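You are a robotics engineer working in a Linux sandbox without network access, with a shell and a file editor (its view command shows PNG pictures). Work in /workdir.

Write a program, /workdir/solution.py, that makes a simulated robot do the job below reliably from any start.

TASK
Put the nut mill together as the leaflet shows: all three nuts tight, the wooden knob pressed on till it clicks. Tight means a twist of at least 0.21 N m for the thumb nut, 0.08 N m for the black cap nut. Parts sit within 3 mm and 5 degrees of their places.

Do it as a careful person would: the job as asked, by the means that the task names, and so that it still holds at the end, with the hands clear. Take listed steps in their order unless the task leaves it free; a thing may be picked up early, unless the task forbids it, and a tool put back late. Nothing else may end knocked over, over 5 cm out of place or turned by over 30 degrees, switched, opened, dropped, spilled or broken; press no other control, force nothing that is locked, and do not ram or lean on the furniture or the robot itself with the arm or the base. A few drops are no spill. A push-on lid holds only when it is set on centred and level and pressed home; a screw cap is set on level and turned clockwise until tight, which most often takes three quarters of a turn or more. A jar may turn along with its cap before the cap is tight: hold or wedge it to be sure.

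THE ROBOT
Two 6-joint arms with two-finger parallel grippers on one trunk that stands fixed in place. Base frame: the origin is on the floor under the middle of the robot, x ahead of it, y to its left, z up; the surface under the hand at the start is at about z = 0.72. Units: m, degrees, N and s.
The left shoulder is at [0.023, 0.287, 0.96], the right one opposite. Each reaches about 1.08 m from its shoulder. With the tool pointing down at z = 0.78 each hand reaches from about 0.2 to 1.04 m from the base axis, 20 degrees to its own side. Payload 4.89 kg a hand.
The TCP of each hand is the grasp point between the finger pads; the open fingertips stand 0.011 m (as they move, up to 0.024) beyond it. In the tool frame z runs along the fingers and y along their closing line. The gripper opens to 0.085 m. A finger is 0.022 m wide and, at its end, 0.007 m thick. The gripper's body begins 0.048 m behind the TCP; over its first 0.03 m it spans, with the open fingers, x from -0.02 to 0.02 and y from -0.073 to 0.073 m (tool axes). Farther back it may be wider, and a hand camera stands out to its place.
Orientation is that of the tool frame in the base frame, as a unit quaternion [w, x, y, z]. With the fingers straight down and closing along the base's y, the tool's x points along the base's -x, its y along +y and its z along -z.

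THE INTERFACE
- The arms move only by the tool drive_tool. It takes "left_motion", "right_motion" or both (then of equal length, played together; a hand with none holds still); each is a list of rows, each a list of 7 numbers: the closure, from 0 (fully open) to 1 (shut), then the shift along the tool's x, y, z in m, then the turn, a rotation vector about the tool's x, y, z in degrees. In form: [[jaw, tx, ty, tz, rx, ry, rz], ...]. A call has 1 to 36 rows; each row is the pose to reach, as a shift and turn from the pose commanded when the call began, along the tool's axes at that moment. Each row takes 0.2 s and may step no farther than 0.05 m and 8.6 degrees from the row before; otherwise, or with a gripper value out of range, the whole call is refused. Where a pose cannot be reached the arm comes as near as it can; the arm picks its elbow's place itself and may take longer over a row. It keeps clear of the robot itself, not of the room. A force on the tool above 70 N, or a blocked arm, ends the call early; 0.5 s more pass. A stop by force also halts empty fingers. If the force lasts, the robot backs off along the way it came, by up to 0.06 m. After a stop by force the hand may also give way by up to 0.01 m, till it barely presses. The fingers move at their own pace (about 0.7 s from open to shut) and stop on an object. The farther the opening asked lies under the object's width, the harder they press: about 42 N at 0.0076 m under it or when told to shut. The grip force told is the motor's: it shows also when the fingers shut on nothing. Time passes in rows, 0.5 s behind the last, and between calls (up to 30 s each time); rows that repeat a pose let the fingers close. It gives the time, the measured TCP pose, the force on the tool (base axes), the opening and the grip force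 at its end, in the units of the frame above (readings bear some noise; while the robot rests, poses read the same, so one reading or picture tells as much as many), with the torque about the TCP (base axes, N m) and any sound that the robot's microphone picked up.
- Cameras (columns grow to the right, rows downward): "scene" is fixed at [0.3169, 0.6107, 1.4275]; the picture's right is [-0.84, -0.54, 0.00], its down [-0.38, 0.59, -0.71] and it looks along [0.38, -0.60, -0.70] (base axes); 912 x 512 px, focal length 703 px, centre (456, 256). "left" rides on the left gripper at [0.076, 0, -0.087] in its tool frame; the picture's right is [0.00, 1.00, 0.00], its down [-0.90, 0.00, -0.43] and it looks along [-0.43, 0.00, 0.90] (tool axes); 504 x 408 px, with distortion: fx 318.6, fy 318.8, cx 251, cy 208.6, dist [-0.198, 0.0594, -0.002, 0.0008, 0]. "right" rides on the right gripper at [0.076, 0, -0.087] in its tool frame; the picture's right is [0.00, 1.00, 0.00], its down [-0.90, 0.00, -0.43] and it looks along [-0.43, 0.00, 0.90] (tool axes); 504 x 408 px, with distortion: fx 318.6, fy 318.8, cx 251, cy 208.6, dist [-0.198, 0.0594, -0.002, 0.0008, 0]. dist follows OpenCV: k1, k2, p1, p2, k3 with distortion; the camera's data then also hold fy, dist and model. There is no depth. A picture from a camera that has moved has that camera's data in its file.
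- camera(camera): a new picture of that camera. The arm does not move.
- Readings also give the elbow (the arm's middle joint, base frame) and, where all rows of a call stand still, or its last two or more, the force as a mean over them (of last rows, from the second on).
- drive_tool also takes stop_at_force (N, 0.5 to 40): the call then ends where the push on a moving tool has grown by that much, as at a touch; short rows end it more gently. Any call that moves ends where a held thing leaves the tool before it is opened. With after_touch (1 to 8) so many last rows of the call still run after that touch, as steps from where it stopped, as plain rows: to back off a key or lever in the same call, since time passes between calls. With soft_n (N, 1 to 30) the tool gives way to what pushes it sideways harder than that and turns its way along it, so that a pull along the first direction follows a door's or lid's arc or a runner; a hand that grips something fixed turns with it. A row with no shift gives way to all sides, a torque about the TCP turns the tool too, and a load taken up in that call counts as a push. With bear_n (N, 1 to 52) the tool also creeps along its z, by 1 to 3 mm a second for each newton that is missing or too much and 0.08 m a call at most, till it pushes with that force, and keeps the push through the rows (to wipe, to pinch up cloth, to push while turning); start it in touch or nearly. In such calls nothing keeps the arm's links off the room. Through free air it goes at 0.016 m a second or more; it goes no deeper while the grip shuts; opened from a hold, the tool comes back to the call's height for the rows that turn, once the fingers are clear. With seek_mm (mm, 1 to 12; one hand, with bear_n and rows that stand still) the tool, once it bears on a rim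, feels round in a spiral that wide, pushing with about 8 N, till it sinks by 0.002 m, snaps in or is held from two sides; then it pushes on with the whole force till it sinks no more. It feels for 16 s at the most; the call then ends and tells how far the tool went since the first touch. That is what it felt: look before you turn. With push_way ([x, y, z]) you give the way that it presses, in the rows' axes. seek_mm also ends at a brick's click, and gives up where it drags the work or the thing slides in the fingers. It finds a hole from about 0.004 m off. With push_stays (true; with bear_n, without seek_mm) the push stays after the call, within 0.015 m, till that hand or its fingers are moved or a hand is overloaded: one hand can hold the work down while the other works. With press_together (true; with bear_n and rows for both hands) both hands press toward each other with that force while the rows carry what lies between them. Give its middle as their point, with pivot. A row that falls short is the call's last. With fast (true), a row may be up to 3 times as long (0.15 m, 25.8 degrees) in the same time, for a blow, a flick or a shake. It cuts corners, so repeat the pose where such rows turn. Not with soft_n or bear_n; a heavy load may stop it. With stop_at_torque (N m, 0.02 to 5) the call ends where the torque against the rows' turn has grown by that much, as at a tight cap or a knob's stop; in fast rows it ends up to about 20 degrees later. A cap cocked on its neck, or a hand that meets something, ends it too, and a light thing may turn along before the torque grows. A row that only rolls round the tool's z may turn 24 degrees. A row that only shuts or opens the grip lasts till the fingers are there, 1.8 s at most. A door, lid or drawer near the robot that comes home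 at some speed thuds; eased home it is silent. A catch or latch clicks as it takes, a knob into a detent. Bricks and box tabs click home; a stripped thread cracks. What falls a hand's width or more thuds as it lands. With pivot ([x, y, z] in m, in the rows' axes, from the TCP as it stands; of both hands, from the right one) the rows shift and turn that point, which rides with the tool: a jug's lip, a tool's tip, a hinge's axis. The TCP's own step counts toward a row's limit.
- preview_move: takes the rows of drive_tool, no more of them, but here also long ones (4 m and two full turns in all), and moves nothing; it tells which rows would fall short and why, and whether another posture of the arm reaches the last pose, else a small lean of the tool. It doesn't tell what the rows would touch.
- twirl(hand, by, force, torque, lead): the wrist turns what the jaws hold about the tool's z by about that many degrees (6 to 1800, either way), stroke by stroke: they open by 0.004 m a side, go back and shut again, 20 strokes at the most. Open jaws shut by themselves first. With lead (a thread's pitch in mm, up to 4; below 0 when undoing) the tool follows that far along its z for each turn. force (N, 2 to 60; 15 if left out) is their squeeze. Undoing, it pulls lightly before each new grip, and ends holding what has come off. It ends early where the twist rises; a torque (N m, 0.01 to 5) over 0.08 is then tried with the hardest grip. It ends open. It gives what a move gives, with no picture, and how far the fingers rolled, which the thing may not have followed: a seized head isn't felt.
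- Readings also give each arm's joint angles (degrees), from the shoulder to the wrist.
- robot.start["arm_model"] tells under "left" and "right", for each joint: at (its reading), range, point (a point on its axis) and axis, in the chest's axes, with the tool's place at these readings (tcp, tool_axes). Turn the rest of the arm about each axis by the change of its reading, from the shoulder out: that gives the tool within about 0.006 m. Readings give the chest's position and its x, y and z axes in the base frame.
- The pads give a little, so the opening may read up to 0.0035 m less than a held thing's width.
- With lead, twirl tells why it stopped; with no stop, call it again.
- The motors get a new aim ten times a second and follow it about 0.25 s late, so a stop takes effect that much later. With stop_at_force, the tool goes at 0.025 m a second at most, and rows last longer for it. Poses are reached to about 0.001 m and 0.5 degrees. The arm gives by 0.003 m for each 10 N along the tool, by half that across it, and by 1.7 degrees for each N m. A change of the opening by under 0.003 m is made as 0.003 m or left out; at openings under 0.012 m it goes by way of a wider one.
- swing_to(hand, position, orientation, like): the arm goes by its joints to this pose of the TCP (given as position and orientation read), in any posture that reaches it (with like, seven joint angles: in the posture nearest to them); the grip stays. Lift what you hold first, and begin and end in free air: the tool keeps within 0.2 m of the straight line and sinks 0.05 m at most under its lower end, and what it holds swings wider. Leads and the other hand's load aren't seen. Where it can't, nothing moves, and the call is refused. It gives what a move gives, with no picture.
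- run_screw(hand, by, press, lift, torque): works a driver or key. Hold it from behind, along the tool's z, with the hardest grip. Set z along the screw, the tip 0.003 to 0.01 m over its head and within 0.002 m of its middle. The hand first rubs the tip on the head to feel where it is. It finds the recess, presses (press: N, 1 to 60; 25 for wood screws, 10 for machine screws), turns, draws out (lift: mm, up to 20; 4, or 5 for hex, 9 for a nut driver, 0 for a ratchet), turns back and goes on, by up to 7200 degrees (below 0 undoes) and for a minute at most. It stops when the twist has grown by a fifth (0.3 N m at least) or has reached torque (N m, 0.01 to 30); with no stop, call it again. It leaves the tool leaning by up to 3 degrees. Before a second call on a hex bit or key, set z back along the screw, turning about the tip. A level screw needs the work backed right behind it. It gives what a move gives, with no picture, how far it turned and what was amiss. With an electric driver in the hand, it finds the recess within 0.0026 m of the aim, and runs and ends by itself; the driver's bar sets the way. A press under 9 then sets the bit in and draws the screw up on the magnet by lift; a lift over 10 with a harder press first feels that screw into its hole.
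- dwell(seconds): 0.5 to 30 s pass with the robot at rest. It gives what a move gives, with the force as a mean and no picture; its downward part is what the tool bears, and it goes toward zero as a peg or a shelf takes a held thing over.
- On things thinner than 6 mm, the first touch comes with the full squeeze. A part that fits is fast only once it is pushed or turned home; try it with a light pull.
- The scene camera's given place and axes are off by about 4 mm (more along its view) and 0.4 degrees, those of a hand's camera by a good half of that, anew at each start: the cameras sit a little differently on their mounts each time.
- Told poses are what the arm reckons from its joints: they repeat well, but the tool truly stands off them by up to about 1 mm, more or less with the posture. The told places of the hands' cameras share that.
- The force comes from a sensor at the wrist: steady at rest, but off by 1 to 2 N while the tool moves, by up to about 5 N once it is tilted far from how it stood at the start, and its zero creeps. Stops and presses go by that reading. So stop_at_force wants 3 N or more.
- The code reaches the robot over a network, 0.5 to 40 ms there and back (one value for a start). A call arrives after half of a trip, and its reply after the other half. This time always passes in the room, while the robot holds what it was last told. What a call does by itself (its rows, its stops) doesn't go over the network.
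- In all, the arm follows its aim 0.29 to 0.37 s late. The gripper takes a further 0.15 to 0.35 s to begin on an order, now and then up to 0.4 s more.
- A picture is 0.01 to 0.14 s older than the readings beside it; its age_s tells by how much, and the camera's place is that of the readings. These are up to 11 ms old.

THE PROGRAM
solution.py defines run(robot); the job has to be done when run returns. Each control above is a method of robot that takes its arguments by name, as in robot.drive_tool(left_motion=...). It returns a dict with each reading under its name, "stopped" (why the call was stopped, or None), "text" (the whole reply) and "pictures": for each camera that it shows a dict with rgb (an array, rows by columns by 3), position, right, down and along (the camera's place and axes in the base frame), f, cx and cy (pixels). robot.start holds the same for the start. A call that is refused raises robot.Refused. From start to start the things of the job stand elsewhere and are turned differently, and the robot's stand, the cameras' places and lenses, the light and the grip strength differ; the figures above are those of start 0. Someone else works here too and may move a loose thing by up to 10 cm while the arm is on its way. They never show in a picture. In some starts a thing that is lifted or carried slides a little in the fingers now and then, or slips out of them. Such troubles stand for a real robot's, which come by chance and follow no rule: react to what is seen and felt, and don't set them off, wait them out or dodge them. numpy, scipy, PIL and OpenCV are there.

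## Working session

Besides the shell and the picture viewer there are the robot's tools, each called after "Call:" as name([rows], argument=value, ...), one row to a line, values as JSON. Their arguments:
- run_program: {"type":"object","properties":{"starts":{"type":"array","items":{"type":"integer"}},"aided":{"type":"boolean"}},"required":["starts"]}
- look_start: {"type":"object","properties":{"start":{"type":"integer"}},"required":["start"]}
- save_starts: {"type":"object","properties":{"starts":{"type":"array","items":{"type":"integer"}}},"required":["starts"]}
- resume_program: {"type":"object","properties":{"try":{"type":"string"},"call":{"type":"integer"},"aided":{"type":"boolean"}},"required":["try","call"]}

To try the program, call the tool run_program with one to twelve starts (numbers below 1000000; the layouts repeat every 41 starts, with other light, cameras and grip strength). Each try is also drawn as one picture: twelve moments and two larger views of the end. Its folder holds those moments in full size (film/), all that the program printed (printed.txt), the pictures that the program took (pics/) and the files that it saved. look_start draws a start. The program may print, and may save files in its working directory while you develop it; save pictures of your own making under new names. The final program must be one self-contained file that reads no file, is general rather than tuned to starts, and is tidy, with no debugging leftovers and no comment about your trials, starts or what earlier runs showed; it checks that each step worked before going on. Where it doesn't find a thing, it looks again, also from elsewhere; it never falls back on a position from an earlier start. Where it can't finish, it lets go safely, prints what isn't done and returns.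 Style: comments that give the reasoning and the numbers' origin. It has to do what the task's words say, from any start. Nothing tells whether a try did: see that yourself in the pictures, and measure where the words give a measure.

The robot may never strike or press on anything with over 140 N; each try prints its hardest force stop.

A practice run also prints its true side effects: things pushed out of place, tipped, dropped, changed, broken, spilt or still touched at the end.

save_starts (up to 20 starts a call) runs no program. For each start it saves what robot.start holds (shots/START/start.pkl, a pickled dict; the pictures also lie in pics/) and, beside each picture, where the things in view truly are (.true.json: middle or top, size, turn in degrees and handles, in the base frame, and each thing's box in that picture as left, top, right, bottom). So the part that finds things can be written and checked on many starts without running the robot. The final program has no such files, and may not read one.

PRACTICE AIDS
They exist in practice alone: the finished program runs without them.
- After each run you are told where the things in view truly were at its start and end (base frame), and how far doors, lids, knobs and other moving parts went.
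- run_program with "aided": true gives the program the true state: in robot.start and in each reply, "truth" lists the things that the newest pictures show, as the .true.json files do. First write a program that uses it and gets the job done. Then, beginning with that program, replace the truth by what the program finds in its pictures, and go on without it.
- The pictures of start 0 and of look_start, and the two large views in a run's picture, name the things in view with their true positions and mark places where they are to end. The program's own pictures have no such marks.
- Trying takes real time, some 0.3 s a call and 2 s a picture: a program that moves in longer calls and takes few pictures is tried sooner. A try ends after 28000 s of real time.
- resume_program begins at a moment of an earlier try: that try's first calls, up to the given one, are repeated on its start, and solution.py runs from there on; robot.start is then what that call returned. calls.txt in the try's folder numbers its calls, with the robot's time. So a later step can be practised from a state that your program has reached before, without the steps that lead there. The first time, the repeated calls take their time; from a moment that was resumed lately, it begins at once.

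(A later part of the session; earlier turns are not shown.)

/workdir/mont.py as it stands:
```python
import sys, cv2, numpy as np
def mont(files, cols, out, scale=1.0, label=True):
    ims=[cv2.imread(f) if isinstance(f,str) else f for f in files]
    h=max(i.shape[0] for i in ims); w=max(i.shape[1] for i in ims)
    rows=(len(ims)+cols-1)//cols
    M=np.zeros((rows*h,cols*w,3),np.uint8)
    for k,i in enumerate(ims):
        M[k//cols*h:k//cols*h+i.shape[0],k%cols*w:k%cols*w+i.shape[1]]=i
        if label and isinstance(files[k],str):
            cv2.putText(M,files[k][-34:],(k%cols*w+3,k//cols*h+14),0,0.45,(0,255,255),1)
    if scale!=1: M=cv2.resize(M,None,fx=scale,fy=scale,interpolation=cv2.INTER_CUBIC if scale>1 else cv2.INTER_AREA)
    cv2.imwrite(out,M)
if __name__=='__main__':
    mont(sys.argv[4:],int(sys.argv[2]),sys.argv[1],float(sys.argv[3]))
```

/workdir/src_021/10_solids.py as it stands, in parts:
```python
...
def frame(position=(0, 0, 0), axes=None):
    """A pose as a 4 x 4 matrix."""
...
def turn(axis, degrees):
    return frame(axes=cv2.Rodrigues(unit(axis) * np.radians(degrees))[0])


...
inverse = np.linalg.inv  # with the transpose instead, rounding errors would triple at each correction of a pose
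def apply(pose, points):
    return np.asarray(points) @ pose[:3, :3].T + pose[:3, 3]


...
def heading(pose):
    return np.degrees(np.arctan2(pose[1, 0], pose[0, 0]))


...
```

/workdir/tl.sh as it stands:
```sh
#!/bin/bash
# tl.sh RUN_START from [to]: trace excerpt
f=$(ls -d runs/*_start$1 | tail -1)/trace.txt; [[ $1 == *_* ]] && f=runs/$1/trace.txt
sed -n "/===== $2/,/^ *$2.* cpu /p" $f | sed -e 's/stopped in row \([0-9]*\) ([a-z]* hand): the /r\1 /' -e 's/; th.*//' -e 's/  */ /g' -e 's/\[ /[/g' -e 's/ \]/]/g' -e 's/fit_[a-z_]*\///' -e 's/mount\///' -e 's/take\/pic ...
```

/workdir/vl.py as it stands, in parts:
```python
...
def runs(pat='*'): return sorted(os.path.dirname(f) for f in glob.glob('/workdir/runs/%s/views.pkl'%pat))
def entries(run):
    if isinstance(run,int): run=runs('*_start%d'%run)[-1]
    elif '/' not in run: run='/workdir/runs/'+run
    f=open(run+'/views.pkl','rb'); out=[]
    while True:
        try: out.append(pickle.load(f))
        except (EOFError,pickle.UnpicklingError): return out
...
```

```bash
cd /workdir; ./tl.sh 124 "grinding shaft" 165 | grep -v "look_at\|park/go" | tail -n +51 | head -20; echo; ./tl.sh 144 "hopper" 165 | grep -v "look_at\|park/go" | cut -c1-130 | head -40; for s in 124 125 127 128 134 141 144 145 146 154 160 163; do echo -n "$s: "; awk '/=====/{printf "%s@%d ", substr($2 $3,1,7), t} /^ *[0-9]+\.[0-9] [lr] /{t=$1} END{print "end", t}' runs/022_start$s/trace.txt; done
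```

```text
 found grinding shaft score 0.16 [722.6 -1.4 741.5] yaw 170 ERR [-28.4 28.6 -109.5] tilt 91/5
 found grinding shaft score 0.20 [750.4 -29.3 850.8] yaw 5 ERR [-0.6 0.7 -0.2] tilt 5/5
 settle grinding shaft [65, 66] score 0.19 [-4.9 3.2 130.4] ERR [-0.3 1.1 -0.2] tilt 5/5
 settle grinding shaft [65, 66] score 0.02 [42.2 -0.8 23.7] ERR [-3.9 -46.1 -106.9] tilt 88/5
 settle grinding shaft [65, 66] score 0.11 [-10.5 15.4 46.1] ERR [12.4 6.6 -84.5] tilt 109/5
 found grinding shaft score 0.11 [763.4 -23.4 766.5] yaw 153 ERR [12.4 6.6 -84.5] tilt 109/5
 found grinding shaft score 0.22 [723.2 52.5 748.1] yaw 111 ERR [-27.8 82.5 -102.9] tilt 91/5
 settle grinding shaft [67, 68] score 0.19 [-83.4 -25. 28.] ERR [-27.7 79.6 -102.8] tilt 84/5
 settle grinding shaft [67, 68] score 0.14 [-90.1 -7.3 27.6] ERR [-10. 86.2 -103.1] tilt 95/5
 settle grinding shaft [67, 68] score 0.19 [-83.6 -25. 28.6] ERR [-27.7 79.8 -102.2] tilt 83/5
 found grinding shaft score 0.19 [723.3 49.8 748.8] yaw -8 ERR [-27.7 79.8 -102.2] tilt 83/5
 found grinding shaft score 0.24 [854.4 -196. 730.4] yaw 83 ERR [103.4 -166. -120.6] tilt 98/5
 settle grinding shaft [75, 76] score 0.14 [161.4 106.8 6.5] ERR [103.4 -165.6 -123.5] tilt 95/5
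 settle grinding shaft [75, 76] score 0.09 [210.2 104.2 8.7] ERR [100.7 -214.4 -121.2] tilt 92/5
 settle grinding shaft [75, 76] score 0.18 [117.3 165.1 11.2] ERR [161.8 -121.6 -118.6] tilt 95/5
 found grinding shaft score 0.18 [912.8 -151.6 732.4] yaw 5 ERR [161.8 -121.6 -118.6] tilt 95/5
 found grinding shaft score 0.19 [938. -150.4 729.2] yaw -137 ERR [187. -120.4 -121.8] tilt 94/5
 settle grinding shaft [77, 78] score 0.01 [110.1 194.8 1.6] ERR [191.7 -114.5 -128.] tilt 92/5
 settle grinding shaft [77, 78] score 0.07 [62.2 204.4 5.3] ERR [201.3 -66.7 -124.3] tilt 95/5
 settle grinding shaft [77, 78] score 0.08 [102.2 171.2 11.9] ERR [168. -106.6 -117.8] tilt 102/5

===== hopper
 settle hopper [48, 49] score 0.44 [96.2 418.1 30.8] ERR [-1.8 0.1 0.1] tilt 10/10
 PLAN hopper left cost 1.4/1.3 width 4 lean 10 -> 0 grip [-0. 48.5 65.4]
 456.3 l [78.5 471.3 126.1] off [0.2 0.4 0.] 0.4d F [0.4 0.3 -0.1] Mz -0.02 gap 15.6 pick/go 
 fit hopper pick [50] score 0.45 moved [0.9 -0.6 -0.] 0.0d ERR [-1. -0.4 0.1] tilt 10/10
 459.9 l [73. 461.6 67.1] off [0.4 -0.2 0.1] 0.2d F [0. 0.5 0.] Mz 0.00 gap 15.6 pick/close_in 
 461.1 l [73. 461.6 67.] off [0.4 -0.2 -0.] 0.3d F [0.3 0.5 0.6] Mz 0.02 gap 3.6 pick/set_jaws 
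 load hopper 51 score 0.27 moved [1.3 -0.6 -0.5] ERR [0.4 0.3 -0.2] tilt 11/10
 TEST DROP hopper from 42
 462.5 l [72.2 462.1 109.] off [-0.5 0.2 -0.] 0.2d F [0.1 0.3 -1.7] Mz -0.01 gap 3.6 insert/carry 
 463.7 l [72.4 462.1 109.2] off [-0. 0.1 0.2] 0.1d F [0.7 0.4 -0.4] Mz -0.02 gap 10.1 insert/carry/set_jaws 
 465.0 l [72.4 462.1 109.2] off [-0. 0. 0.1] 0.1d F [0.4 0.4 -0.2] Mz -0.02 gap 0.0 insert/carry/set_jaws 
TROUBLE test drop of the hopper insert/carry
 466.2 l [72.4 462.1 109.2] off [-0. 0. 0.] 0.0d F [0.2 0.3 -0.5] Mz -0.01 gap 16.0 recover/let_go/set_jaws 
 467.8 l [78.6 470.5 168.5] off [-0.5 0.3 0.2] 0.0d F [-0.3 0. -0.7] Mz -0.01 gap 16.0 recover/let_go/back_off 
 fit mill body refit_mill [52] score 0.48 moved [0.1 0.3 0.1] 0.1d ERR [0.3 0.4 -0.7] tilt 0/0
 found hopper score 0.11 [826.2 344.5 753.2] yaw -146 ERR [-0.8 12.5 -7.8] tilt 13/66
 settle hopper [59, 60] score 0.06 [90.3 473.4 29.8] ERR [1.2 14.2 -10.7] tilt 14/66
 settle hopper [59, 60] score 0.17 [91.9 452.8 59.3] ERR [4.8 -6.3 18.7] tilt 114/66
 settle hopper [59, 60] score 0.18 [95.4 459.2 55.] ERR [7.7 0.5 14.5] tilt 110/66
 found hopper score 0.18 [834.7 332.5 775.5] yaw 78 ERR [7.7 0.5 14.5] tilt 110/66
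 found hopper score 0.13 [816.4 349.7 775.7] yaw 122 ERR [-10.6 17.7 14.7] tilt 117/66
 settle hopper [61, 62] score 0.08 [79.5 477.7 55.3] ERR [-9.8 17.5 14.8] tilt 131/66
 settle hopper [61, 62] score 0.20 [84.3 458.2 53.9] ERR [-3.3 -1.6 13.4] tilt 112/66
 settle hopper [61, 62] score 0.13 [82.8 459.3 54.4] ERR [-4.9 -0.6 13.9] tilt 113/66
 found hopper score 0.20 [823.7 330.4 774.4] yaw 98 ERR [-3.3 -1.6 13.4] tilt 112/66
 found hopper score 0.04 [964.9 -315.2 776.8] yaw -5 ERR [137.9 -647.2 15.8] tilt 118/66
 found hopper score 0.20 [836.5 327.8 774.8] yaw 126 ERR [9.5 -4.2 13.8] tilt 114/66
 settle hopper [75, 76] score 0.18 [100.3 457.2 56.] ERR [12.7 -1.1 15.5] tilt 111/66
 settle hopper [75, 76] score 0.12 [83.8 476.2 30.7] ERR [-5.5 16.4 -9.8] tilt 17/66
 settle hopper [75, 76] score 0.12 [92. 453.9 55.9] ERR [4.9 -5.2 15.4] tilt 115/66
 found hopper score 0.12 [821.5 348.4 751.2] yaw -54 ERR [-5.5 16.4 -9.8] tilt 17/66
 found hopper score 0.16 [816.3 322.9 776.5] yaw 101 ERR [-10.7 -9.1 15.5] tilt 114/66
 settle hopper [77, 78] score 0.12 [75.1 454.9 58.9] ERR [-12.1 -5.7 18.4] tilt 112/66
 settle hopper [77, 78] score 0.14 [85.7 477.1 31.5] ERR [-3.7 17.4 -9.] tilt 16/66
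 settle hopper [77, 78] score 0.17 [98.5 456.5 56.2] ERR [11. -1.9 15.6] tilt 112/66
 found hopper score 0.17 [838. 330.1 776.6] yaw 84 ERR [11. -1.9 15.6] tilt 112/66
 found hopper score 0.04 [607.1 -298.5 776.1] yaw 171 ERR [-219.9 -630.5 15.1] tilt 109/66
TROUBLE the hopper is not to be seen locate
 727.1 r [-51.2 111.4 262.9] off [0.4 -0.2 0.2] 0.1d F [0.2 1.2 0.8] Mz -0.04 gap 84.7 recover/back_off 
124: findthe@0 drawer@115 grindin@201 hopper@251 grindin@288 bridge@803 firstth@863 secondt@997 bush@1135 collar@1320 crank@1363 capnut@1421 cranktu@1621 knob@1646 shaftce@1704 crankas@1722 end 1731.0
125: findthe@0 drawer@118 grindin@209 hopper@261 grindin@300 bridge@398 firstth@452 secondt@585 bush@731 collar@865 crank@954 capnut@1004 cranktu@1189 knob@1240 shaftce@1420 crankas@1442 end 1452.9
127: findthe@0 drawer@120 grindin@204 hopper@259 grindin@300 bridge@355 firstth@402 secondt@537 bush@682 collar@731 crank@823 capnut@872 cranktu@1129 knob@1179 shaftce@1254 crankas@1275 end 1284.5
128: findthe@0 drawer@119 grindin@204 hopper@256 grindin@297 bridge@593 firstth@641 secondt@781 bush@923 collar@967 crank@1060 capnut@1183 cranktu@1375 knob@1402 shaftce@1550 crankas@1570 end 1579.3
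134: findthe@0 drawer@135 grindin@435 hopper@479 grindin@516 bridge@627 firstth@676 secondt@818 bush@974 collar@1047 crank@1081 capnut@1130 cranktu@1298 knob@1343 shaftce@1400 crankas@1421 end 1431.4
141: findthe@0 drawer@120 grindin@511 hopper@560 grindin@655 bridge@706 firstth@759 secondt@1095 bush@1225 collar@1334 crank@1376 capnut@1433 cranktu@1605 knob@1643 shaftce@1694 crankas@1719 end 1728.5
144: findthe@0 drawer@110 grindin@379 hopper@437 grindin@1208 bridge@1254 firstth@1308 secondt@1439 bush@1578 collar@1623 crank@1658 capnut@1711 end 1800.6
145: findthe@0 drawer@127 grindin@336 hopper@458 grindin@553 bridge@653 firstth@709 secondt@1029 bush@1164 collar@1353 crank@1392 capnut@1447 end 1800.1
146: findthe@0 drawer@115 grindin@208 hopper@263 grindin@308 bridge@419 firstth@475 secondt@673 bush@930 collar@1003 crank@1039 capnut@1098 cranktu@1285 knob@1338 end 1801.1
154: findthe@0 drawer@122 grindin@424 hopper@474 grindin@511 bridge@566 firstth@621 secondt@758 bush@897 collar@948 crank@992 capnut@1050 cranktu@1272 knob@1323 shaftce@1389 crankas@1414 end 1424.4
160: findthe@0 drawer@111 grindin@255 hopper@301 grindin@341 bridge@546 firstth@594 secondt@744 bush@867 collar@970 crank@1005 capnut@1057 cranktu@1224 knob@1257 shaftce@1311 crankas@1333 end 1348.2
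163: findthe@0 drawer@123 grindin@217 hopper@333 grindin@370 bridge@415 firstth@468 secondt@607 bush@735 collar@776 crank@812 capnut@942 cranktu@1124 knob@1153 shaftce@1210 crankas@1231 end 1241.0
```

```bash
cd /workdir; cat src/35_search.py
```

```text
# ---------------------------------------------------------------- searching pictures for a shape

VOXEL = 4 * MM
FIXTURES = MILL, LEFT_BOARD, RIGHT_BOARD

# How far a thing's own z may lean as it rests (degrees): on an edge of a board, on its side or on its head.
RESTING_LEANS = {
    MILL: (0,), LEFT_BOARD: (0,), RIGHT_BOARD: (0,), DRAWER: (0, 5), BRIDGE: (0, 7), CRANK: (0, 10, 20, 32),
    RING: (0, 10, 20, 180), HOPPER: (0, 7, 14, 112, 180), SHAFT: (84, 90, 96, 102), COLLAR: range(0, 91, 18)}
BARS = CRANK, BRIDGE  # after a fall these may also stand on a long edge


@functools.cache
def stances(shape):
    """The orientations in which a shape may rest, so close that its ends move by 6 mm from one to the next."""
    step = np.degrees(6 * MM / shape.radius)

    def circle(span, spacing):
        return np.linspace(0, span, max(1, round(span / spacing)), endpoint=False)

    leaning_ones = [turn(Z, toward) @ turn(Y, lean) @ turn(Z, spin - toward)
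                    for lean in RESTING_LEANS.get(shape, range(0, 181, 18))
                    for toward in circle(360 * abs(np.sin(np.radians(lean))), max(step, 10 * bool(shape.folds)))
                    / max(abs(np.sin(np.radians(lean))), 1e-6)
                    for spin in (circle(360 / shape.folds, step) if shape.folds else (toward,))]
    on_edge = [turn(Z, yaw) @ turn(Y, pitch) @ turn(X, roll) for roll in (90, -90) for pitch in (-8, 0, 8)
               for yaw in circle(360 / shape.folds, step)] if shape in BARS else []
    return np.array(leaning_ones + on_edge)


@functools.cache
def stencils(shape):
    """For each stance, in voxels from the foot of the shape's middle: points in the shape, and points round it."""
    faces, colours = shape.faces
    faces = faces[colours == shape.colour]
    if shape is MILL:  # from above, its top plate with the bore is what tells it from a board
        faces = faces[faces[:, 2] > 0.083]
    inner = thinned(faces[:, :3] - 1.5 * MM * faces[:, 3:], shape.radius / 5)
    outer = faces[:, :3] + 7 * MM * faces[:, 3:]
    bare = shape.distance(outer) > 6 * MM
    outer, normals, result = outer[bare], faces[bare, 3:], []
    for stance in stances(shape):
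        middle = apply(stance, shape.middle)
        foot = np.r_[middle[:2], np.min(shape.skin @ stance[2, :3])]
        inside, beside = apply(stance, inner) - foot, apply(stance, outer[abs(normals @ stance[2, :3]) < 0.5]) - foot
        inside, beside = (points[points[:, 2] > 0] for points in (inside, beside))
        result.append([np.floor(points[np.linspace(0, len(points) - 1, count).astype(int)] / VOXEL
                                + (0.5, 0.5, 0)).astype(np.int8) for points, count in ((inside, 48), (beside, 32))]
                      + [middle[2] - foot[2]])
    return [np.array(column) for column in zip(*result)]


NUDGES = np.array(list(itertools.product(*[(-3.6, -1.8, 0, 1.8, 3.6)] * 3))) * MM


def nudged(shape, poses, views):
    """Each pose, shifted by the few mm that lay most of its outline on edges; the best come first."""
    totals = np.zeros((len(poses), len(NUDGES)))
    for view in views:
        outlines = []
        for pose in poses:
            columns = shape.contour(apply(inverse(pose), view.pose[:3, 3]), 4)
            points, tangents, weights = (column[::1 + len(column) // 90] for column in columns)
            outlines.append((*view.pixels(apply(pose, np.array([points, points + MM * tangents]))), weights))
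        spread = np.vstack([outline[0] for outline in outlines])
        low = np.clip(spread.min(0).astype(int) - 16, 0, view.size - 8)
        high = np.clip(spread.max(0).astype(int) + 16, low + 8, view.size)
        maps = view.outline_maps(shape, low, high)
        moves = view.pixels(apply(poses[0], shape.middle) + NUDGES)
        moves -= moves[len(NUDGES) // 2] + low
        for total, (pixels, ahead, weights) in zip(totals, outlines):
            ways = np.round(np.arctan2(*((pixels - ahead) * (1, -1)).T) * 8 / np.pi).astype(int) % 16
            column, row = (np.clip((pixels[:, k] + moves[:, k, None] + 0.5).astype(int), 0, high[k] - low[k] - 1) for k in (0, 1))
            weights = weights * sample(view.unblocked, pixels)
            total += maps[ways, row, column] @ weights / (weights.sum() + 15)
    return [frame(NUDGES[np.argmax(totals[k])]) @ poses[k] for k in np.argsort(-totals.max(1))]


def colour_match(thing, views, others=()):
    """The share of the thing's visible surface that has the colour it should have."""
    likely = [np.zeros(1)]
    for view in views:
        eye = view.pose[:3, 3]
        points, colours = thing.shape.surface(apply(inverse(thing.pose), eye))
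        points = apply(thing.pose, points[colours == thing.shape.colour])
        pixels = view.pixels(points)
        shown = (sample(view.unblocked, pixels) > 0.99) & in_sight(points, eye, others)
        likely.append(sample(view.materials[thing.shape.colour], pixels[shown]) / 255)
    return float(np.mean(np.concatenate(likely)))


class Search:
    """The space over a patch of table, as a set of pictures shows it.

    A point inside a thing has its colour in every picture. That proposes places; the edges decide among them."""

    def __init__(self, views, low, high, known):
        self.views, self.known = views, list(known)
        self.margin = 48  # voxels round the patch: room for the largest stencil
        self.corner = np.r_[low, TABLE_Z + VOXEL / 2] - (self.margin * VOXEL, self.margin * VOXEL, 0)
        self.cells = np.ceil(np.subtract(high, low) / VOXEL).astype(int)
        grid = np.meshgrid(*(np.arange(count + 2 * self.margin) for count in self.cells), 0, indexing="ij")
        self.floor = self.corner + np.stack(grid, -1)[:, :, 0] * VOXEL
        tall = [thing for thing in known if thing.shape is MILL]
        coarse = self.floor[::2, ::2] + 15 * MM * Z
        self.open = [cv2.resize(in_sight(coarse.reshape(-1, 3), view.pose[:3, 3], tall).reshape(coarse.shape[:2])
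                                .astype(np.float32), self.floor.shape[1::-1]) for view in views]
        self.layer = functools.cache(self.layer)

    def layer(self, level):
        """For each material, the mean over the pictures of how likely it is at each voxel of one height."""
        points = self.floor + level * VOXEL * Z
        sums, count = dict.fromkeys(self.views[0].materials, 0.0), 0.5
        for view, unhidden in zip(self.views, self.open):
            pixels = view.pixels(points).astype(np.float32)
            seen = unhidden * cv2.remap(view.unblocked, pixels, None, cv2.INTER_NEAREST)
            count = count + seen
            for name in sums:
                sums[name] = sums[name] + seen * cv2.remap(view.materials[name], pixels, None, cv2.INTER_LINEAR)
        return {name: (value / count).astype(np.uint8) for name, value in sums.items()}

    def proposals(self, shape):
        """Lists of likely poses: a list for each place, the likeliest place first."""
        inside, beside, heights = stencils(shape)
        lifts = 1 if shape in FIXTURES else 5  # a part may rest on a board and its fixtures
        levels = max(inside[..., 2].max(), beside[..., 2].max()) + lifts
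        volume = np.stack([self.layer(level)[shape.colour] for level in range(levels)], -1).astype(np.int16)
        for thing in self.known:
            if shape.colour in thing.shape.colours or thing.shape.colour in ("black", "white", "steel"):
                near = np.argwhere(np.linalg.norm(self.floor[..., :2] - thing.middle[:2], axis=2) < thing.shape.radius + VOXEL)
                spots = np.c_[np.repeat(near, levels, 0), np.tile(np.arange(levels), len(near))]
                volume[tuple(spots[thing.distance(self.corner + spots * VOXEL) < 4 * MM].T)] = 0
        volume = np.ascontiguousarray(volume.transpose(2, 0, 1))

        def scores(index, x0, y0, width, depth):
            total = np.zeros((lifts, width, depth), np.int16)
            for points, add in ((inside[index], np.add), (beside[index], np.subtract)):
                for x, y, z in (points + np.array((x0 + self.margin, y0 + self.margin, 0))).tolist():
                    add(total, volume[z:z + lifts, x:x + width, y:y + depth], out=total)
            return total

        some = range(0, len(inside), 1 + len(inside) // 500)
        best = functools.reduce(np.maximum, (scores(index, 0, 0, *self.cells).max(0) for index in some))
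        while best.max() > 0:
            peak = np.array(np.unravel_index(np.argmax(best), best.shape))
            reach = max(2, round(0.3 * shape.radius / VOXEL))
            x0, y0 = np.clip(peak - reach, 0, self.cells - 2 * reach - 1)
            local = np.array([scores(index, x0, y0, 2 * reach + 1, 2 * reach + 1) for index in range(len(inside))])
            order = np.argsort(-local.max((1, 2, 3)))[:200 if shape.radius < 0.025 else 60]
            lift, x, y = np.unravel_index(local[order].reshape(len(order), -1).argmax(1), local.shape[1:])
            middles = self.floor[x0 + x + self.margin, y0 + y + self.margin] + np.outer((lift - 0.5) * VOXEL + heights[order], Z)
            if shape.radius < 0.025:  # the colours tell where a small part is, but not which way up
                middles[:] = middles[:20].mean(0)
            yield [frame(middle) @ stance @ frame(-shape.middle) for middle, stance in zip(middles, stances(shape)[order])]
            cv2.circle(best, peak[::-1].tolist(), round(max(min(shape.radius, 0.025), shape.radius / 3) / VOXEL), 0, -1)

    def find(self, shape, hints=(), places=5):
        """The best fitting thing of this shape, with its score. `hints` are poses worth trying first."""
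        found = Thing(shape, np.eye(4))
        for poses in itertools.chain(([hint] for hint in hints), itertools.islice(self.proposals(shape), places)):
            thing = settle(shape, poses, self.views, self.known)
            taken = any(np.linalg.norm(other.middle - thing.middle) < 20 * MM for other in self.known if other.shape is shape)
            if thing.score > found.score and not taken:
                found = thing
            if found.score > (DOUBTFUL if shape.radius > 0.06 and shape is not MILL else SURE):
                break
        return found


SURE, DOUBTFUL = 0.33, 0.2


def rests(thing, known):
    """1 if the thing touches the table or another thing, toward 0 the more it would float or sink into them."""
    if thing.shape in FIXTURES:
        return 1.0
    gap = clearance(skin_balls(thing), known)
    return 1 / (1 + (max(0.0, abs(gap) - 2 * MM) / (2.5 * MM)) ** 2)


def seated(shape, poses, known):
    """The poses, raised or lowered until the shape rests on the table or on a known thing."""
    poses, skin = np.array(poses), skin_balls(Thing(shape, np.eye(4)))
    for _ in range(3):
        poses[:, 2, 3] -= clearance(placed(poses, skin), known)
    return poses


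def settle(shape, poses, views, known):
    """The best fit to the pictures that any of these rough poses leads to."""
    tall = [thing for thing in known if thing.shape.bounds[1][2] > 0.03]

    def judged(start, slack=(5, 5, 5, 15, 15, 15), widths=(2.5, 1.5, 0.9, 0.6)):
        pose, edges = fit(shape, start, views, slack, tall, widths)
        thing = Thing(shape, pose)
        thing.score = edges * rests(thing, known) * min(1.0, 0.4 + colour_match(thing, views, tall))
        thing.score *= 0.85 if thing.axis[2] < -0.7 and shape is not COLLAR else 1.0  # few parts stand on their heads
        return thing

    def best_of(poses, count):
        starts = []
        for pose in nudged(shape, poses, views):
            if len(starts) < count and all(mismatch(shape, pose, start) > 7 * MM for start in starts):
                starts.append(pose)
        return max(map(judged, starts), key=lambda thing: thing.score)

    best = best_of(poses, 4)
    if best.score < SURE and len(poses) > 1:  # the colours tell a place better than its height
        best = max(best, best_of(seated(shape, poses, known), 3), key=lambda thing: thing.score)
    if shape is CRANK:  # its bar looks much the same after any half turn about its middle
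        flips = [best.pose @ about((shape.middle[0], 0, 6 * MM), turn(axis, 180)) for axis in (X, Y, Z)]
        best = max(best, *map(judged, flips), key=lambda thing: thing.score)
    # A last round, close about the winner, gets out of a near miss.
    rock = np.degrees(3 * MM / shape.radius)
    rocked = [about(best.middle, screw(np.r_[0, 0, 0, np.radians(rock) * np.array(way)])) @ best.pose
              for way in itertools.product((-1.5, 0, 1.5), repeat=3)]
    best = max(best, best_of(rocked, 2), key=lambda thing: thing.score)
    # Most things stand flat. Where that fits the pictures about as well, it is the better guess.
    up = np.sign(best.axis[2]) * Z
    if angle_between(best.axis, up) < 20:
        level = judged(about(best.middle, swing(best.axis, up)) @ best.pose, (3, 3, 3, 0.01, 0.01, 5))
        if level.score > 0.93 * best.score or shape in FIXTURES:
            return level
    return best


def mismatch(shape, a, b):
    """Roughly how far the shape's surface lies apart at two poses."""
    angle = apart(a, b)[1] if shape.folds else angle_between(a[:3, 2], b[:3, 2])
    return np.linalg.norm(apply(a, shape.middle) - apply(b, shape.middle)) + np.radians(angle) * shape.radius


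def face(thing, views, others):
    """Turns a thing by half a turn if that suits the pictures better: its outline is the same both ways."""
    starts = [thing.pose, thing.pose @ turn(Z, 180)]
    thing.pose, thing.score = best_fit(thing.shape, starts, views, [0.01] * 6, others, (0.6,))


def face_ring(pose, views, others, spins=range(0, 180, 5)):
    """The ring's pose, turned to where its lugs are, and their score. They are too small a share of its
    outline to decide a fit of the whole."""
    starts = [pose @ turn(Z, spin) for spin in spins]
    return best_fit(LUGS, starts, views, (0.01, 0.01, 0.01, 0.01, 0.01, 3), [*others, Thing(BARREL, pose)], FINE[1:])


def face_mill(mill, views):
    """Turns the mill so that its opening is where the pictures show the black base plate instead of a wooden wall."""
    floor = np.array([(x, y, 11) for x in range(-30, 31, 10) for y in (-50, -45, -40)]) * MM

    def blackness(pose):
        points, seen = apply(pose, floor), [[100.0]]  # a side that no picture shows ranks between the two
        for view in views:
            pixels = view.pixels(points[in_sight(points, view.pose[:3, 3], [Thing(MILL, pose)])])
            seen.append(sample(view.materials["steel"], pixels[sample(view.unblocked, pixels) > 0.99]))
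        return np.concatenate(seen).mean()

    mill.pose = max(mill.pose, mill.pose @ turn(Z, 180), key=blackness)


def balance(gain, views):
    """Sets a camera's colour gain (in place) so that what looks like wood has the boards' colour: most of it is board."""
    for _ in range(2):
        wood = [view.rgb[view.materials["wood"] > 200] for view in views]
        gain[:] = PINE_RGB / np.median(np.vstack([PINE_RGB / gain] + wood), 0)
        for view in views:
            del view.materials
```

```bash
cd /workdir; ./tl.sh 145 "cap nut" 150 | grep -v "look_at\|park/go" | sed -n 1,45p | cut -c1-150; grep STROKE runs/022_start145/trace.txt | awk '{printf "%s/%s:%s ", $3,$5,$7}'; echo; grep STROKE runs/022_start141/trace.txt | awk '{printf "%s/%s:%s ", $3,$5,$7}'; echo; grep STROKE runs/022_start146/trace.txt | awk '{printf "%s/%s:%s ", $3,$5,$7}'
```

```text
===== cap nut
 settle cap nut [150, 151] score 0.50 [-50.7 -307.8 18.4] ERR [0.1 0.4 1.2] tilt 0/0
 settle cap nut [150, 151] score 0.50 [-50.7 -307.8 18.4] ERR [0.1 0.4 1.2] tilt 0/0
 PLAN cap nut right cost 1.6/0.8 width 30 lean 15 -> 15 grip [1.2 0. 25.2]
1462.5 r [-64.1 -312.9 91.6] off [0.1 -0.6 0.4] 0.3d F [-0.8 -1.1 0.] Mz 0.01 gap 42.1 pick/go 
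 fit cap nut pick [152] score 0.53 moved [-0.3 -0. 0.] 0.0d ERR [-0.2 0.3 1.2] tilt 0/0
1465.9 r [-50.6 -307.3 33.2] off [-0.7 0.2 0.1] 0.3d F [-0.4 -0.6 0.6] Mz 0.01 gap 42.1 pick/close_in 
1467.8 r [-50.3 -307.6 33.3] off [-0.4 -0.1 0.2] 0.3d F [-0.9 -0.9 0.9] Mz 0.01 gap 29.6 pick/set_jaws 
 load cap nut 153 score 0.53 moved [-0.2 0.6 0.1] ERR [-0.2 -0. 0.2] tilt 0/0
1474.3 r [1. 0.3 249.8] off [0.4 0.7 -0.6] 0.3d F [-1. -1. 0.7] Mz 0.00 gap 29.6 insert/carry/carry/go 
 reload cap nut 154 score 0.47/0.47 moved [-0. -0. 0.] 0.0d ERR [0.4 0.9 0.6] tilt 0/0
 fit mill body refit_mill [154] score 0.63 moved [0.1 0.1 -0.] 0.1d ERR [0.3 0.3 0.1] tilt 0/0
1478.2 r [1.1 0.4 226.3] off [0.5 0.8 6.9] 0.3d F [-1. -0.9 1.7] Mz 0.02 gap 29.6 insert/slide STOP r11 force on the tool 
1491.2 r [1.1 2.1 221.3] off [0. 1.7 -5.] 0.6d F [-1.7 -2.3 0.7] Mz 0.01 gap 29.3 insert/slide/press STOP stopped in row 3 (right hand): it sank and b
1492.0 r [1.2 2. 221.3] off [0.1 -0.1 1.9] 0.6d F [-2.4 -3.3 3.2] Mz -0.02 gap 29.3 insert/slide 
 reload cap nut 155 score 0.45/0.46 moved [-0.1 0.1 -0.2] 0.0d ERR [0.7 0.7 0.3] tilt 0/1
1494.2 r [1.1 1.9 221.3] off [-0. -0.2 1.9] 0.6d F [-0.9 -0.3 0.1] Mz -0.03 gap 42.1 let_go/set_jaws 
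1495.7 r [-13.1 -1.7 276.3] off [0.5 0.3 -2.1] 0.3d F [-1.3 -0.6 -0.5] Mz -0.03 gap 42.1 let_go/back_off 
 fit mill body refit_mill [156] score 0.55 moved [-0.1 -0.4 -0.] 0.1d ERR [0.2 -0.1 0.1] tilt 0/0
 fit cap nut height_above [156] score 0.38 moved [-0.6 0.3 -1.1] 1.6d ERR [1.5 0.3 -1.] tilt 2/1
 fit mill body refit_mill [157] score 0.69 moved [-0.2 -0.1 -0.] 0.1d ERR [0. -0.1 0.1] tilt 0/0
 best crank find_crank [157] score 0.49 moved [-81.3 1. -0.2] 177.8d ERR [2. -0.5 4.1] tilt 0/6
 best crank find_crank [157] score 0.70 moved [-0.1 -0.1 -0.] 0.2d ERR [1.9 -0.6 4.1] tilt 0/6
1518.8 l [-5.5 143.7 220.4] off [-0.5 0.4 -1.2] 0.3d F [-0.5 4.4 1.6] Mz 0.06 gap 0.0 block_crank 
1521.9 l [-3.1 92.8 189.3] off [0.1 0.3 -0.5] 0.3d F [-0.7 3.6 2.9] Mz 0.10 gap 0.0 block_crank/close_in 
1527.1 r [4.5 -20.4 274.] off [-0.1 0.9 -0.8] 0.1d F [0.2 0.3 -0.1] Mz -0.03 gap 37.8 tighten/go 
 fit mill body refit_mill [158] score 0.49 moved [0.1 0.5 -0.] 0.1d ERR [0.2 0.3 0.1] tilt 0/0
1530.6 r [1.5 -6.4 216.6] off [0.2 -0.4 -0.3] 0.1d F [0.2 0. -0.1] Mz -0.01 gap 37.8 tighten/close_in 
1531.8 r [1.5 -6.4 216.9] off [0.2 -0.4 0.] 0.1d F [0.2 0.3 0.6] Mz 0.00 gap 30.0 tighten/grip/set_jaws 
1538.7 r [-6. 4.2 216.2] off [-1.9 -0.3 -0.1] 7.9d F [-1. -1.2 1.6] Mz 0.02 gap 30.0 tighten/stroke/turn_to STOP r19 torque grew by the amount asked
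1539.6 r [-4.4 4.2 216.4] off [0.1 -0. 0.] 0.4d F [-0.6 0. 1.2] Mz 0.00 gap 30.0 tighten/stroke/turn_to 
1540.5 r [-4.3 4.4 216.4] off [-0. -0. 0.1] 0.1d F [-0.9 -0.7 -0.1] Mz 0.03 gap 30.0 tighten/stroke/turn_to 
1541.3 r [-4.2 4.5 216.4] off [-0.1 -0.1 0.1] 0.1d F [-0.4 0.2 0.2] Mz -0.02 gap 30.0 tighten/stroke/turn_to 
1542.6 r [-4.2 4.5 216.4] off [-0.1 -0. 0.] 0.0d F [-0.7 -0.1 -0.2] Mz -0.01 gap 37.4 tighten/stroke/release/set_jaws 
 STROKE to 150 of 150 twist -0.013
1547.1 r [1. -5.5 216.4] off [-0.3 0.5 -0.5] 0.3d F [0.3 -0.1 -0.9] Mz -0.03 gap 37.4 tighten/turn_to 
1548.3 r [1.9 -6. 216.9] off [0.7 -0.2 0.3] 0.1d F [-0.2 0.1 0.6] Mz -0.04 gap 29.6 tighten/grip/set_jaws 
1553.1 r [-6.3 0.5 216.7] off [-2.3 -4. 0.4] 41.1d F [-0.4 -0.4 0.8] Mz -0.02 gap 29.6 tighten/stroke/turn_to STOP r15 torque grew by the amount asked
1554.0 r [-6.1 0.9 216.7] off [-0. -0.1 0.2] 0.3d F [-1.6 -1.8 0.7] Mz -0.01 gap 29.6 tighten/stroke/turn_to 
1554.8 r [-6.4 0.7 216.7] off [-0.4 -0.6 0.2] 0.0d F [-1.5 -1. 0.8] Mz 0.01 gap 29.6 tighten/stroke/turn_to 
1555.7 r [-6. 1.8 216.8] off [-0.1 0.1 0.4] 0.2d F [-1.9 -2.6 0.9] Mz 0.02 gap 29.6 tighten/stroke/turn_to 
1556.6 r [-5.9 2.3 216.8] off [-0.1 0.3 0.4] 0.4d F [-1.7 -2.5 2.9] Mz 0.01 gap 29.6 tighten/stroke/turn_to 
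1557.4 r [-5.6 2.1 216.8] off [0.1 -0.2 0.4] 0.1d F [-1.8 -2.4 3.3] Mz -0.01 gap 29.6 tighten/stroke/turn_to 
1558.3 r [-5.8 2.6 216.8] off [-0.3 0.1 0.4] 0.3d F [-2.4 -2.4 3.9] Mz 0.01 gap 29.6 tighten/stroke/turn_to 
1559.2 r [-5.3 2.6 216.7] off [0.1 -0.2 0.3] 0.2d F [-2.6 -2.4 3.4] Mz -0.01 gap 29.6 tighten/stroke/turn_to 
70/70:0.025 70/70:0.041 69/70:0.037 70/70:0.023 70/70:0.025 70/70:0.045 70/70:0.051 70/70:0.050 70/70:0.073 70/70:0.034 70/70:-0.000 70/70:0.039 70/70:0.007 70/70:0.019 70/70:0.026 70/70:0.079 70/70:-0.029 70/70:0.031 70/70:0.018 70/70:0.040 70/70:0.025 70/70:0.053 70/70:-0.035 70/70:0.040 70/70:0.029 70/70:0.002 70/70:0.009 70/70:0.039 70/70:0.011 70/70:0.052 63/70:0.364 310/310:0.020 310/310:0.019 310/310:0.010 310/310:0.040 310/310:0.020 310/310:0.030 310/310:0.240 9/310:0.350 150/150:-0.013 150/150:0.020 150/150:0.018 150/150:0.037 150/150:0.007 150/150:0.032 150/150:0.010 150/150:0.009 150/150:0.021 150/150:-0.013 150/150:0.015 150/150:0.034 
100/100:0.026 100/100:0.032 100/100:-0.003 100/100:0.049 100/100:0.010 100/100:0.007 100/100:0.036 100/100:-0.051 100/100:0.018 100/100:0.032 100/100:0.038 100/100:0.041 100/100:0.023 100/100:0.039 100/100:0.013 100/100:0.036 100/100:0.030 100/100:0.024 100/100:-0.002 100/100:0.011 100/100:0.024 76/100:0.335 320/320:0.030 320/320:0.020 320/320:0.029 320/320:0.039 320/320:0.020 320/320:0.020 251/320:0.370 310/310:0.010 310/310:0.039 310/310:0.010 310/310:0.020 310/310:0.020 310/310:0.010 310/310:0.030 293/310:0.318 
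320/320:0.011 320/320:0.030 320/320:0.043 320/320:0.020 320/320:0.020 320/320:0.019 253/320:0.351 110/110:0.039 110/110:0.063 110/110:0.059 110/110:0.054 110/110:0.042 110/110:0.050 110/110:0.050 110/110:0.009 110/110:0.037 110/110:0.038 110/110:0.088 110/110:0.002 110/110:0.006 110/110:0.030 110/110:0.035 110/110:0.016 110/110:0.015 110/110:0.017 110/110:0.032 110/110:0.103 17/110:0.352 320/320:0.030 320/320:-0.009 320/320:0.001 320/320:0.020 320/320:0.010 320/320:0.030 320/320:0.009 77/320:0.280 
```

```bash
cd /workdir; for d in runs/02[012]_start*; do awk '/=====/{step=$2} /STROKE/{if(step=="cap") {p=l; l=$3"/"$5":"$7}} END{if(l) printf "%s>%s  ", p, l}' $d/trace.txt; done; echo; grep -ho "'heard': '[^']*'" runs/02*/trace.txt | sort | uniq -c; ./tl.sh 160 "crank as" 150 | grep -v "look_at\|park/go"; ./tl.sh 127 "crank as" 150 | grep -v "look_at\|park/go";  ./tl.sh 141 "crank as" 150 | grep -v "look_at\|park/go"; cat t40.py
```

```text
320/320:0.030>241/320:0.229  51/320:0.167>319/320:0.240  310/310:0.010>242/310:0.220  320/320:0.020>60/320:0.290  320/320:0.010>61/320:0.210  320/320:0.020>68/320:0.298  320/320:0.020>72/320:0.260  320/320:0.010>247/320:0.502  320/320:0.010>115/320:0.240  320/320:0.011>101/320:0.179  120/120:0.010>113/120:0.499  320/320:0.018>303/320:0.218  320/320:0.080>75/320:0.199  320/320:0.019>154/320:0.170  320/320:0.070>314/320:0.281  310/310:0.030>293/310:0.318  >320/320:0.010  150/150:0.015>150/150:0.034  320/320:0.009>77/320:0.280  320/320:-0.020>282/320:0.240  320/320:0.020>44/320:0.299  320/320:0.020>289/320:0.309  
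     16 'heard': 'snap'
      6 'heard': 'thud'
      1 'heard': 'thud, thud, thud'
      2 'heard': 'thud, thud, thud, thud'
===== crank as in the leaflet
 fit mill body refit_mill [141] score 0.67 moved [-0.2 0.3 0.1] 0.0d ERR [-0.4 -0.2 0.2] tilt 0/0
 best crank find_crank [141] score 0.31 moved [-0.1 0.9 0.6] 1.8d ERR [-2.4 -0.7 3.1] tilt 1/3
 best crank find_crank [141] score 0.60 moved [0.4 0.1 0.1] 0.3d ERR [-2. -0.5 3.1] tilt 1/3
 crank as in the leaflet cpu 3 rss 303 mounts 
===== crank as in the leaflet
 fit mill body refit_mill [134] score 0.64 moved [0.2 0.2 0.1] 0.1d ERR [0.1 -0.4 -0.3] tilt 0/0
 best crank find_crank [134] score 0.30 moved [1.5 0.1 0.8] 2.1d ERR [0.7 2.6 2.8] tilt 1/3
 best crank find_crank [134] score 0.63 moved [0. -0.2 0.1] 0.3d ERR [0.8 2.3 2.8] tilt 1/3
 crank as in the leaflet cpu 2 rss 306 mounts 
===== crank as in the leaflet
 fit mill body refit_mill [154] score 0.60 moved [-0.4 0.4 0.] 0.1d ERR [-0.2 -0.1 1.5] tilt 0/0
 best crank find_crank [154] score 0.34 moved [0.1 0.9 -0.2] 1.5d ERR [-0.2 -0.3 3.4] tilt 0/2
 best crank find_crank [154] score 0.56 moved [0.3 0. -0.] 0.1d ERR [0.1 -0.3 3.4] tilt 0/2
 crank as in the leaflet cpu 1 rss 311 mounts 
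from vl import *
for s in (56,57,65,67):
    E=entries(s); print(s); last=None
    for e in E:
        c=truth(e,'crank'); m=truth(e,'mill body')
        if c and c['centre'][2]>.85 and not e['load'] or (c and e['load'] and e['load'][0]=='knob' and e['where'].endswith('insert')):
            M=e['things'][0][1]; o=M[:3,3]
            row=''
            for n in('crank','grinding shaft','cap nut','bridge','bush','collar','knob'):
                t=truth(e,n)
                if t and t['centre'][2]>.8: row+=' %s %s t%s'%(n[-5:],np.round((np.array(t['centre'])-(np.r_[m['centre'][:2],.72] if m else o))*1000).astype(int),t.get('tilt'))
            row+=' yaw %s/%s'%(c.get('yaw'),m and m.get('yaw'))
            if row!=last: print('  ',e['n'],e['where'].split('/')[0][:9],e['where'].split('/')[-1][:9],row)
            last=row
print(E[-1]['truth'][0])
```

```bash
cd /workdir; cat > t61.py <<'EOF'
from vl import *
import sys
for r in runs(sys.argv[1]):
    E=entries(r)
    if not E or 'point_crank' not in E[-1]['where']: continue
    T={}
    for e in E[-6:]:
        for t in e['truth']:
            T[t['name']+('%d'%(np.sign(apply(inverse(e['things'][0][1]),np.array(t['centre']))[0])) if t['name']=='thumb nut' else '')]=t
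    m=T['mill body']; M=frame((*m['centre'][:2],.72))@turn(Z,heading(E[-1]['things'][0][1]))
    row=os.path.basename(r)[9:]
    for n in ('grinding ring','red hopper','grinding shaft','black bridge','white bush','blue collar','mill crank','black cap nut','wooden knob'):
        if n in T:
            p=apply(inverse(M),np.array(T[n]['centre']))*1000
            row+=' %s %.0f,%.0f,%.0f t%s'%(n.split()[-1][:4] if 'cap' not in n else 'cap',*p,T[n].get('tilt',0))
    print(row,'yaw',T['mill crank'].get('yaw'),m.get('yaw'))
print(T['mill crank'],T['mill body'])
EOF
python t61.py '02[12]*'; ls runs/022_start160
```

```text
120 ring 1,-1,92 t0 hopp 1,-1,118 t0 shaf 1,-0,131 t1 brid 0,0,150 t0 bush 1,-0,155 t0 coll 1,-0,170 t2 cran 42,-0,188 t3 cap 1,-0,199 t1 knob 87,1,203 t3 yaw 3.0 3.0
82 ring 0,0,92 t0 hopp 2,1,118 t0 shaf 0,0,131 t1 brid 0,0,150 t0 bush 1,1,155 t0 coll -0,1,170 t1 cran 42,2,188 t3 cap 1,1,199 t1 knob 87,2,203 t3 yaw -90.0 -91.0
88 ring 0,1,92 t0 hopp 0,0,118 t0 shaf 0,0,131 t0 brid 0,1,150 t0 bush 0,0,155 t0 coll 0,0,170 t2 cran 41,1,188 t2 cap 0,0,199 t0 knob 86,2,203 t2 yaw 10.0 9.0
89 ring 0,-1,92 t0 hopp -1,-0,118 t0 shaf 0,0,131 t1 brid 0,0,150 t0 bush 0,0,155 t0 coll 0,0,170 t1 cran 42,0,188 t3 cap 1,0,199 t1 knob 87,-0,203 t3 yaw -6.0 -6.0
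92 ring -0,1,92 t0 hopp -0,0,118 t0 shaf -0,0,131 t1 brid -1,-0,150 t0 bush -0,0,155 t0 coll -0,1,170 t0 cran 41,1,188 t2 cap 1,0,199 t1 knob 87,2,203 t2 yaw -93.0 -94.0
96 ring 0,0,92 t0 hopp -1,0,118 t0 shaf 1,1,131 t1 brid 1,1,150 t0 bush 1,1,155 t0 coll 1,2,170 t1 cran 42,1,188 t3 cap 1,2,199 t1 knob 88,2,202 t3 yaw -85.0 -85.0
124 ring 0,0,92 t0 hopp 1,0,118 t0 shaf 1,0,131 t0 brid 0,-1,150 t0 bush 0,0,155 t0 coll 0,0,170 t1 cran 42,0,188 t2 cap 1,0,199 t1 knob 87,-1,203 t2 yaw -90.0 -90.0
125 ring 0,0,92 t0 hopp 0,0,118 t0 shaf 0,0,131 t0 brid 0,-1,150 t0 bush 0,0,155 t0 coll 0,0,170 t0 cran 41,0,188 t2 cap 0,0,199 t0 knob 86,0,203 t2 yaw -94.0 -94.0
127 ring 0,0,92 t0 hopp 0,-1,118 t0 shaf 1,0,131 t1 brid 0,0,150 t0 bush 1,0,155 t0 coll 1,-1,170 t1 cran 43,1,188 t3 cap 2,-1,199 t1 knob 88,3,202 t3 yaw -90.0 -93.0
128 ring -0,1,92 t0 hopp 0,0,118 t0 shaf -0,1,131 t0 brid 0,0,150 t0 bush -0,1,155 t0 coll -0,1,170 t2 cran 41,2,188 t2 cap 1,1,199 t0 knob 86,2,203 t2 yaw -90.0 -91.0
134 ring 0,1,92 t0 hopp 0,1,118 t0 shaf 0,1,131 t0 brid -1,1,150 t0 bush 0,1,155 t0 coll 0,1,170 t2 cran 41,1,188 t2 cap 1,1,199 t0 knob 86,2,203 t2 yaw 0.0 0.0
141 ring 0,0,92 t0 hopp 0,0,118 t0 shaf 0,0,131 t0 brid 0,0,150 t0 bush 0,0,155 t0 coll 0,0,170 t1 cran 41,1,188 t2 cap 0,0,199 t0 knob 87,3,203 t2 yaw 11.0 9.0
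154 ring 0,0,92 t0 hopp 2,0,118 t0 shaf 0,0,131 t0 brid 0,1,150 t0 bush 1,-0,155 t0 coll 1,-0,170 t2 cran 41,1,188 t2 cap 1,-0,199 t0 knob 87,0,203 t2 yaw 15.0 15.0
160 ring -0,-1,92 t0 hopp 1,-2,118 t0 shaf 1,-0,131 t1 brid 0,-0,150 t0 bush 1,-0,155 t0 coll 1,1,170 t1 cran 42,1,188 t3 cap 1,-0,199 t1 knob 88,3,203 t3 yaw 8.0 6.0
163 ring -0,-1,92 t0 hopp -0,-1,118 t0 shaf -0,-1,131 t0 brid 0,0,150 t0 bush 0,0,155 t0 coll -0,-1,170 t2 cran 41,1,188 t2 cap -0,-1,199 t0 knob 86,1,203 t2 yaw -174.0 -175.0
{'name': 'mill crank', 'centre': [0.732, -0.033, 0.908], 'size': [0.109, 0.028, 0.027], 'yaw': -174.0, 'tilt': 2, 'foot_top_z': [0.892, 0.924]} {'name': 'mill body', 'centre': [0.773, -0.029, 0.805], 'size': [0.19, 0.15, 0.17], 'yaw': -175.0, 'tilt': 0, 'foot_top_z': [0.72, 0.89]}
calls.txt
film
film.png
pics
printed.txt
solution.py
trace.txt
views.pkl
```

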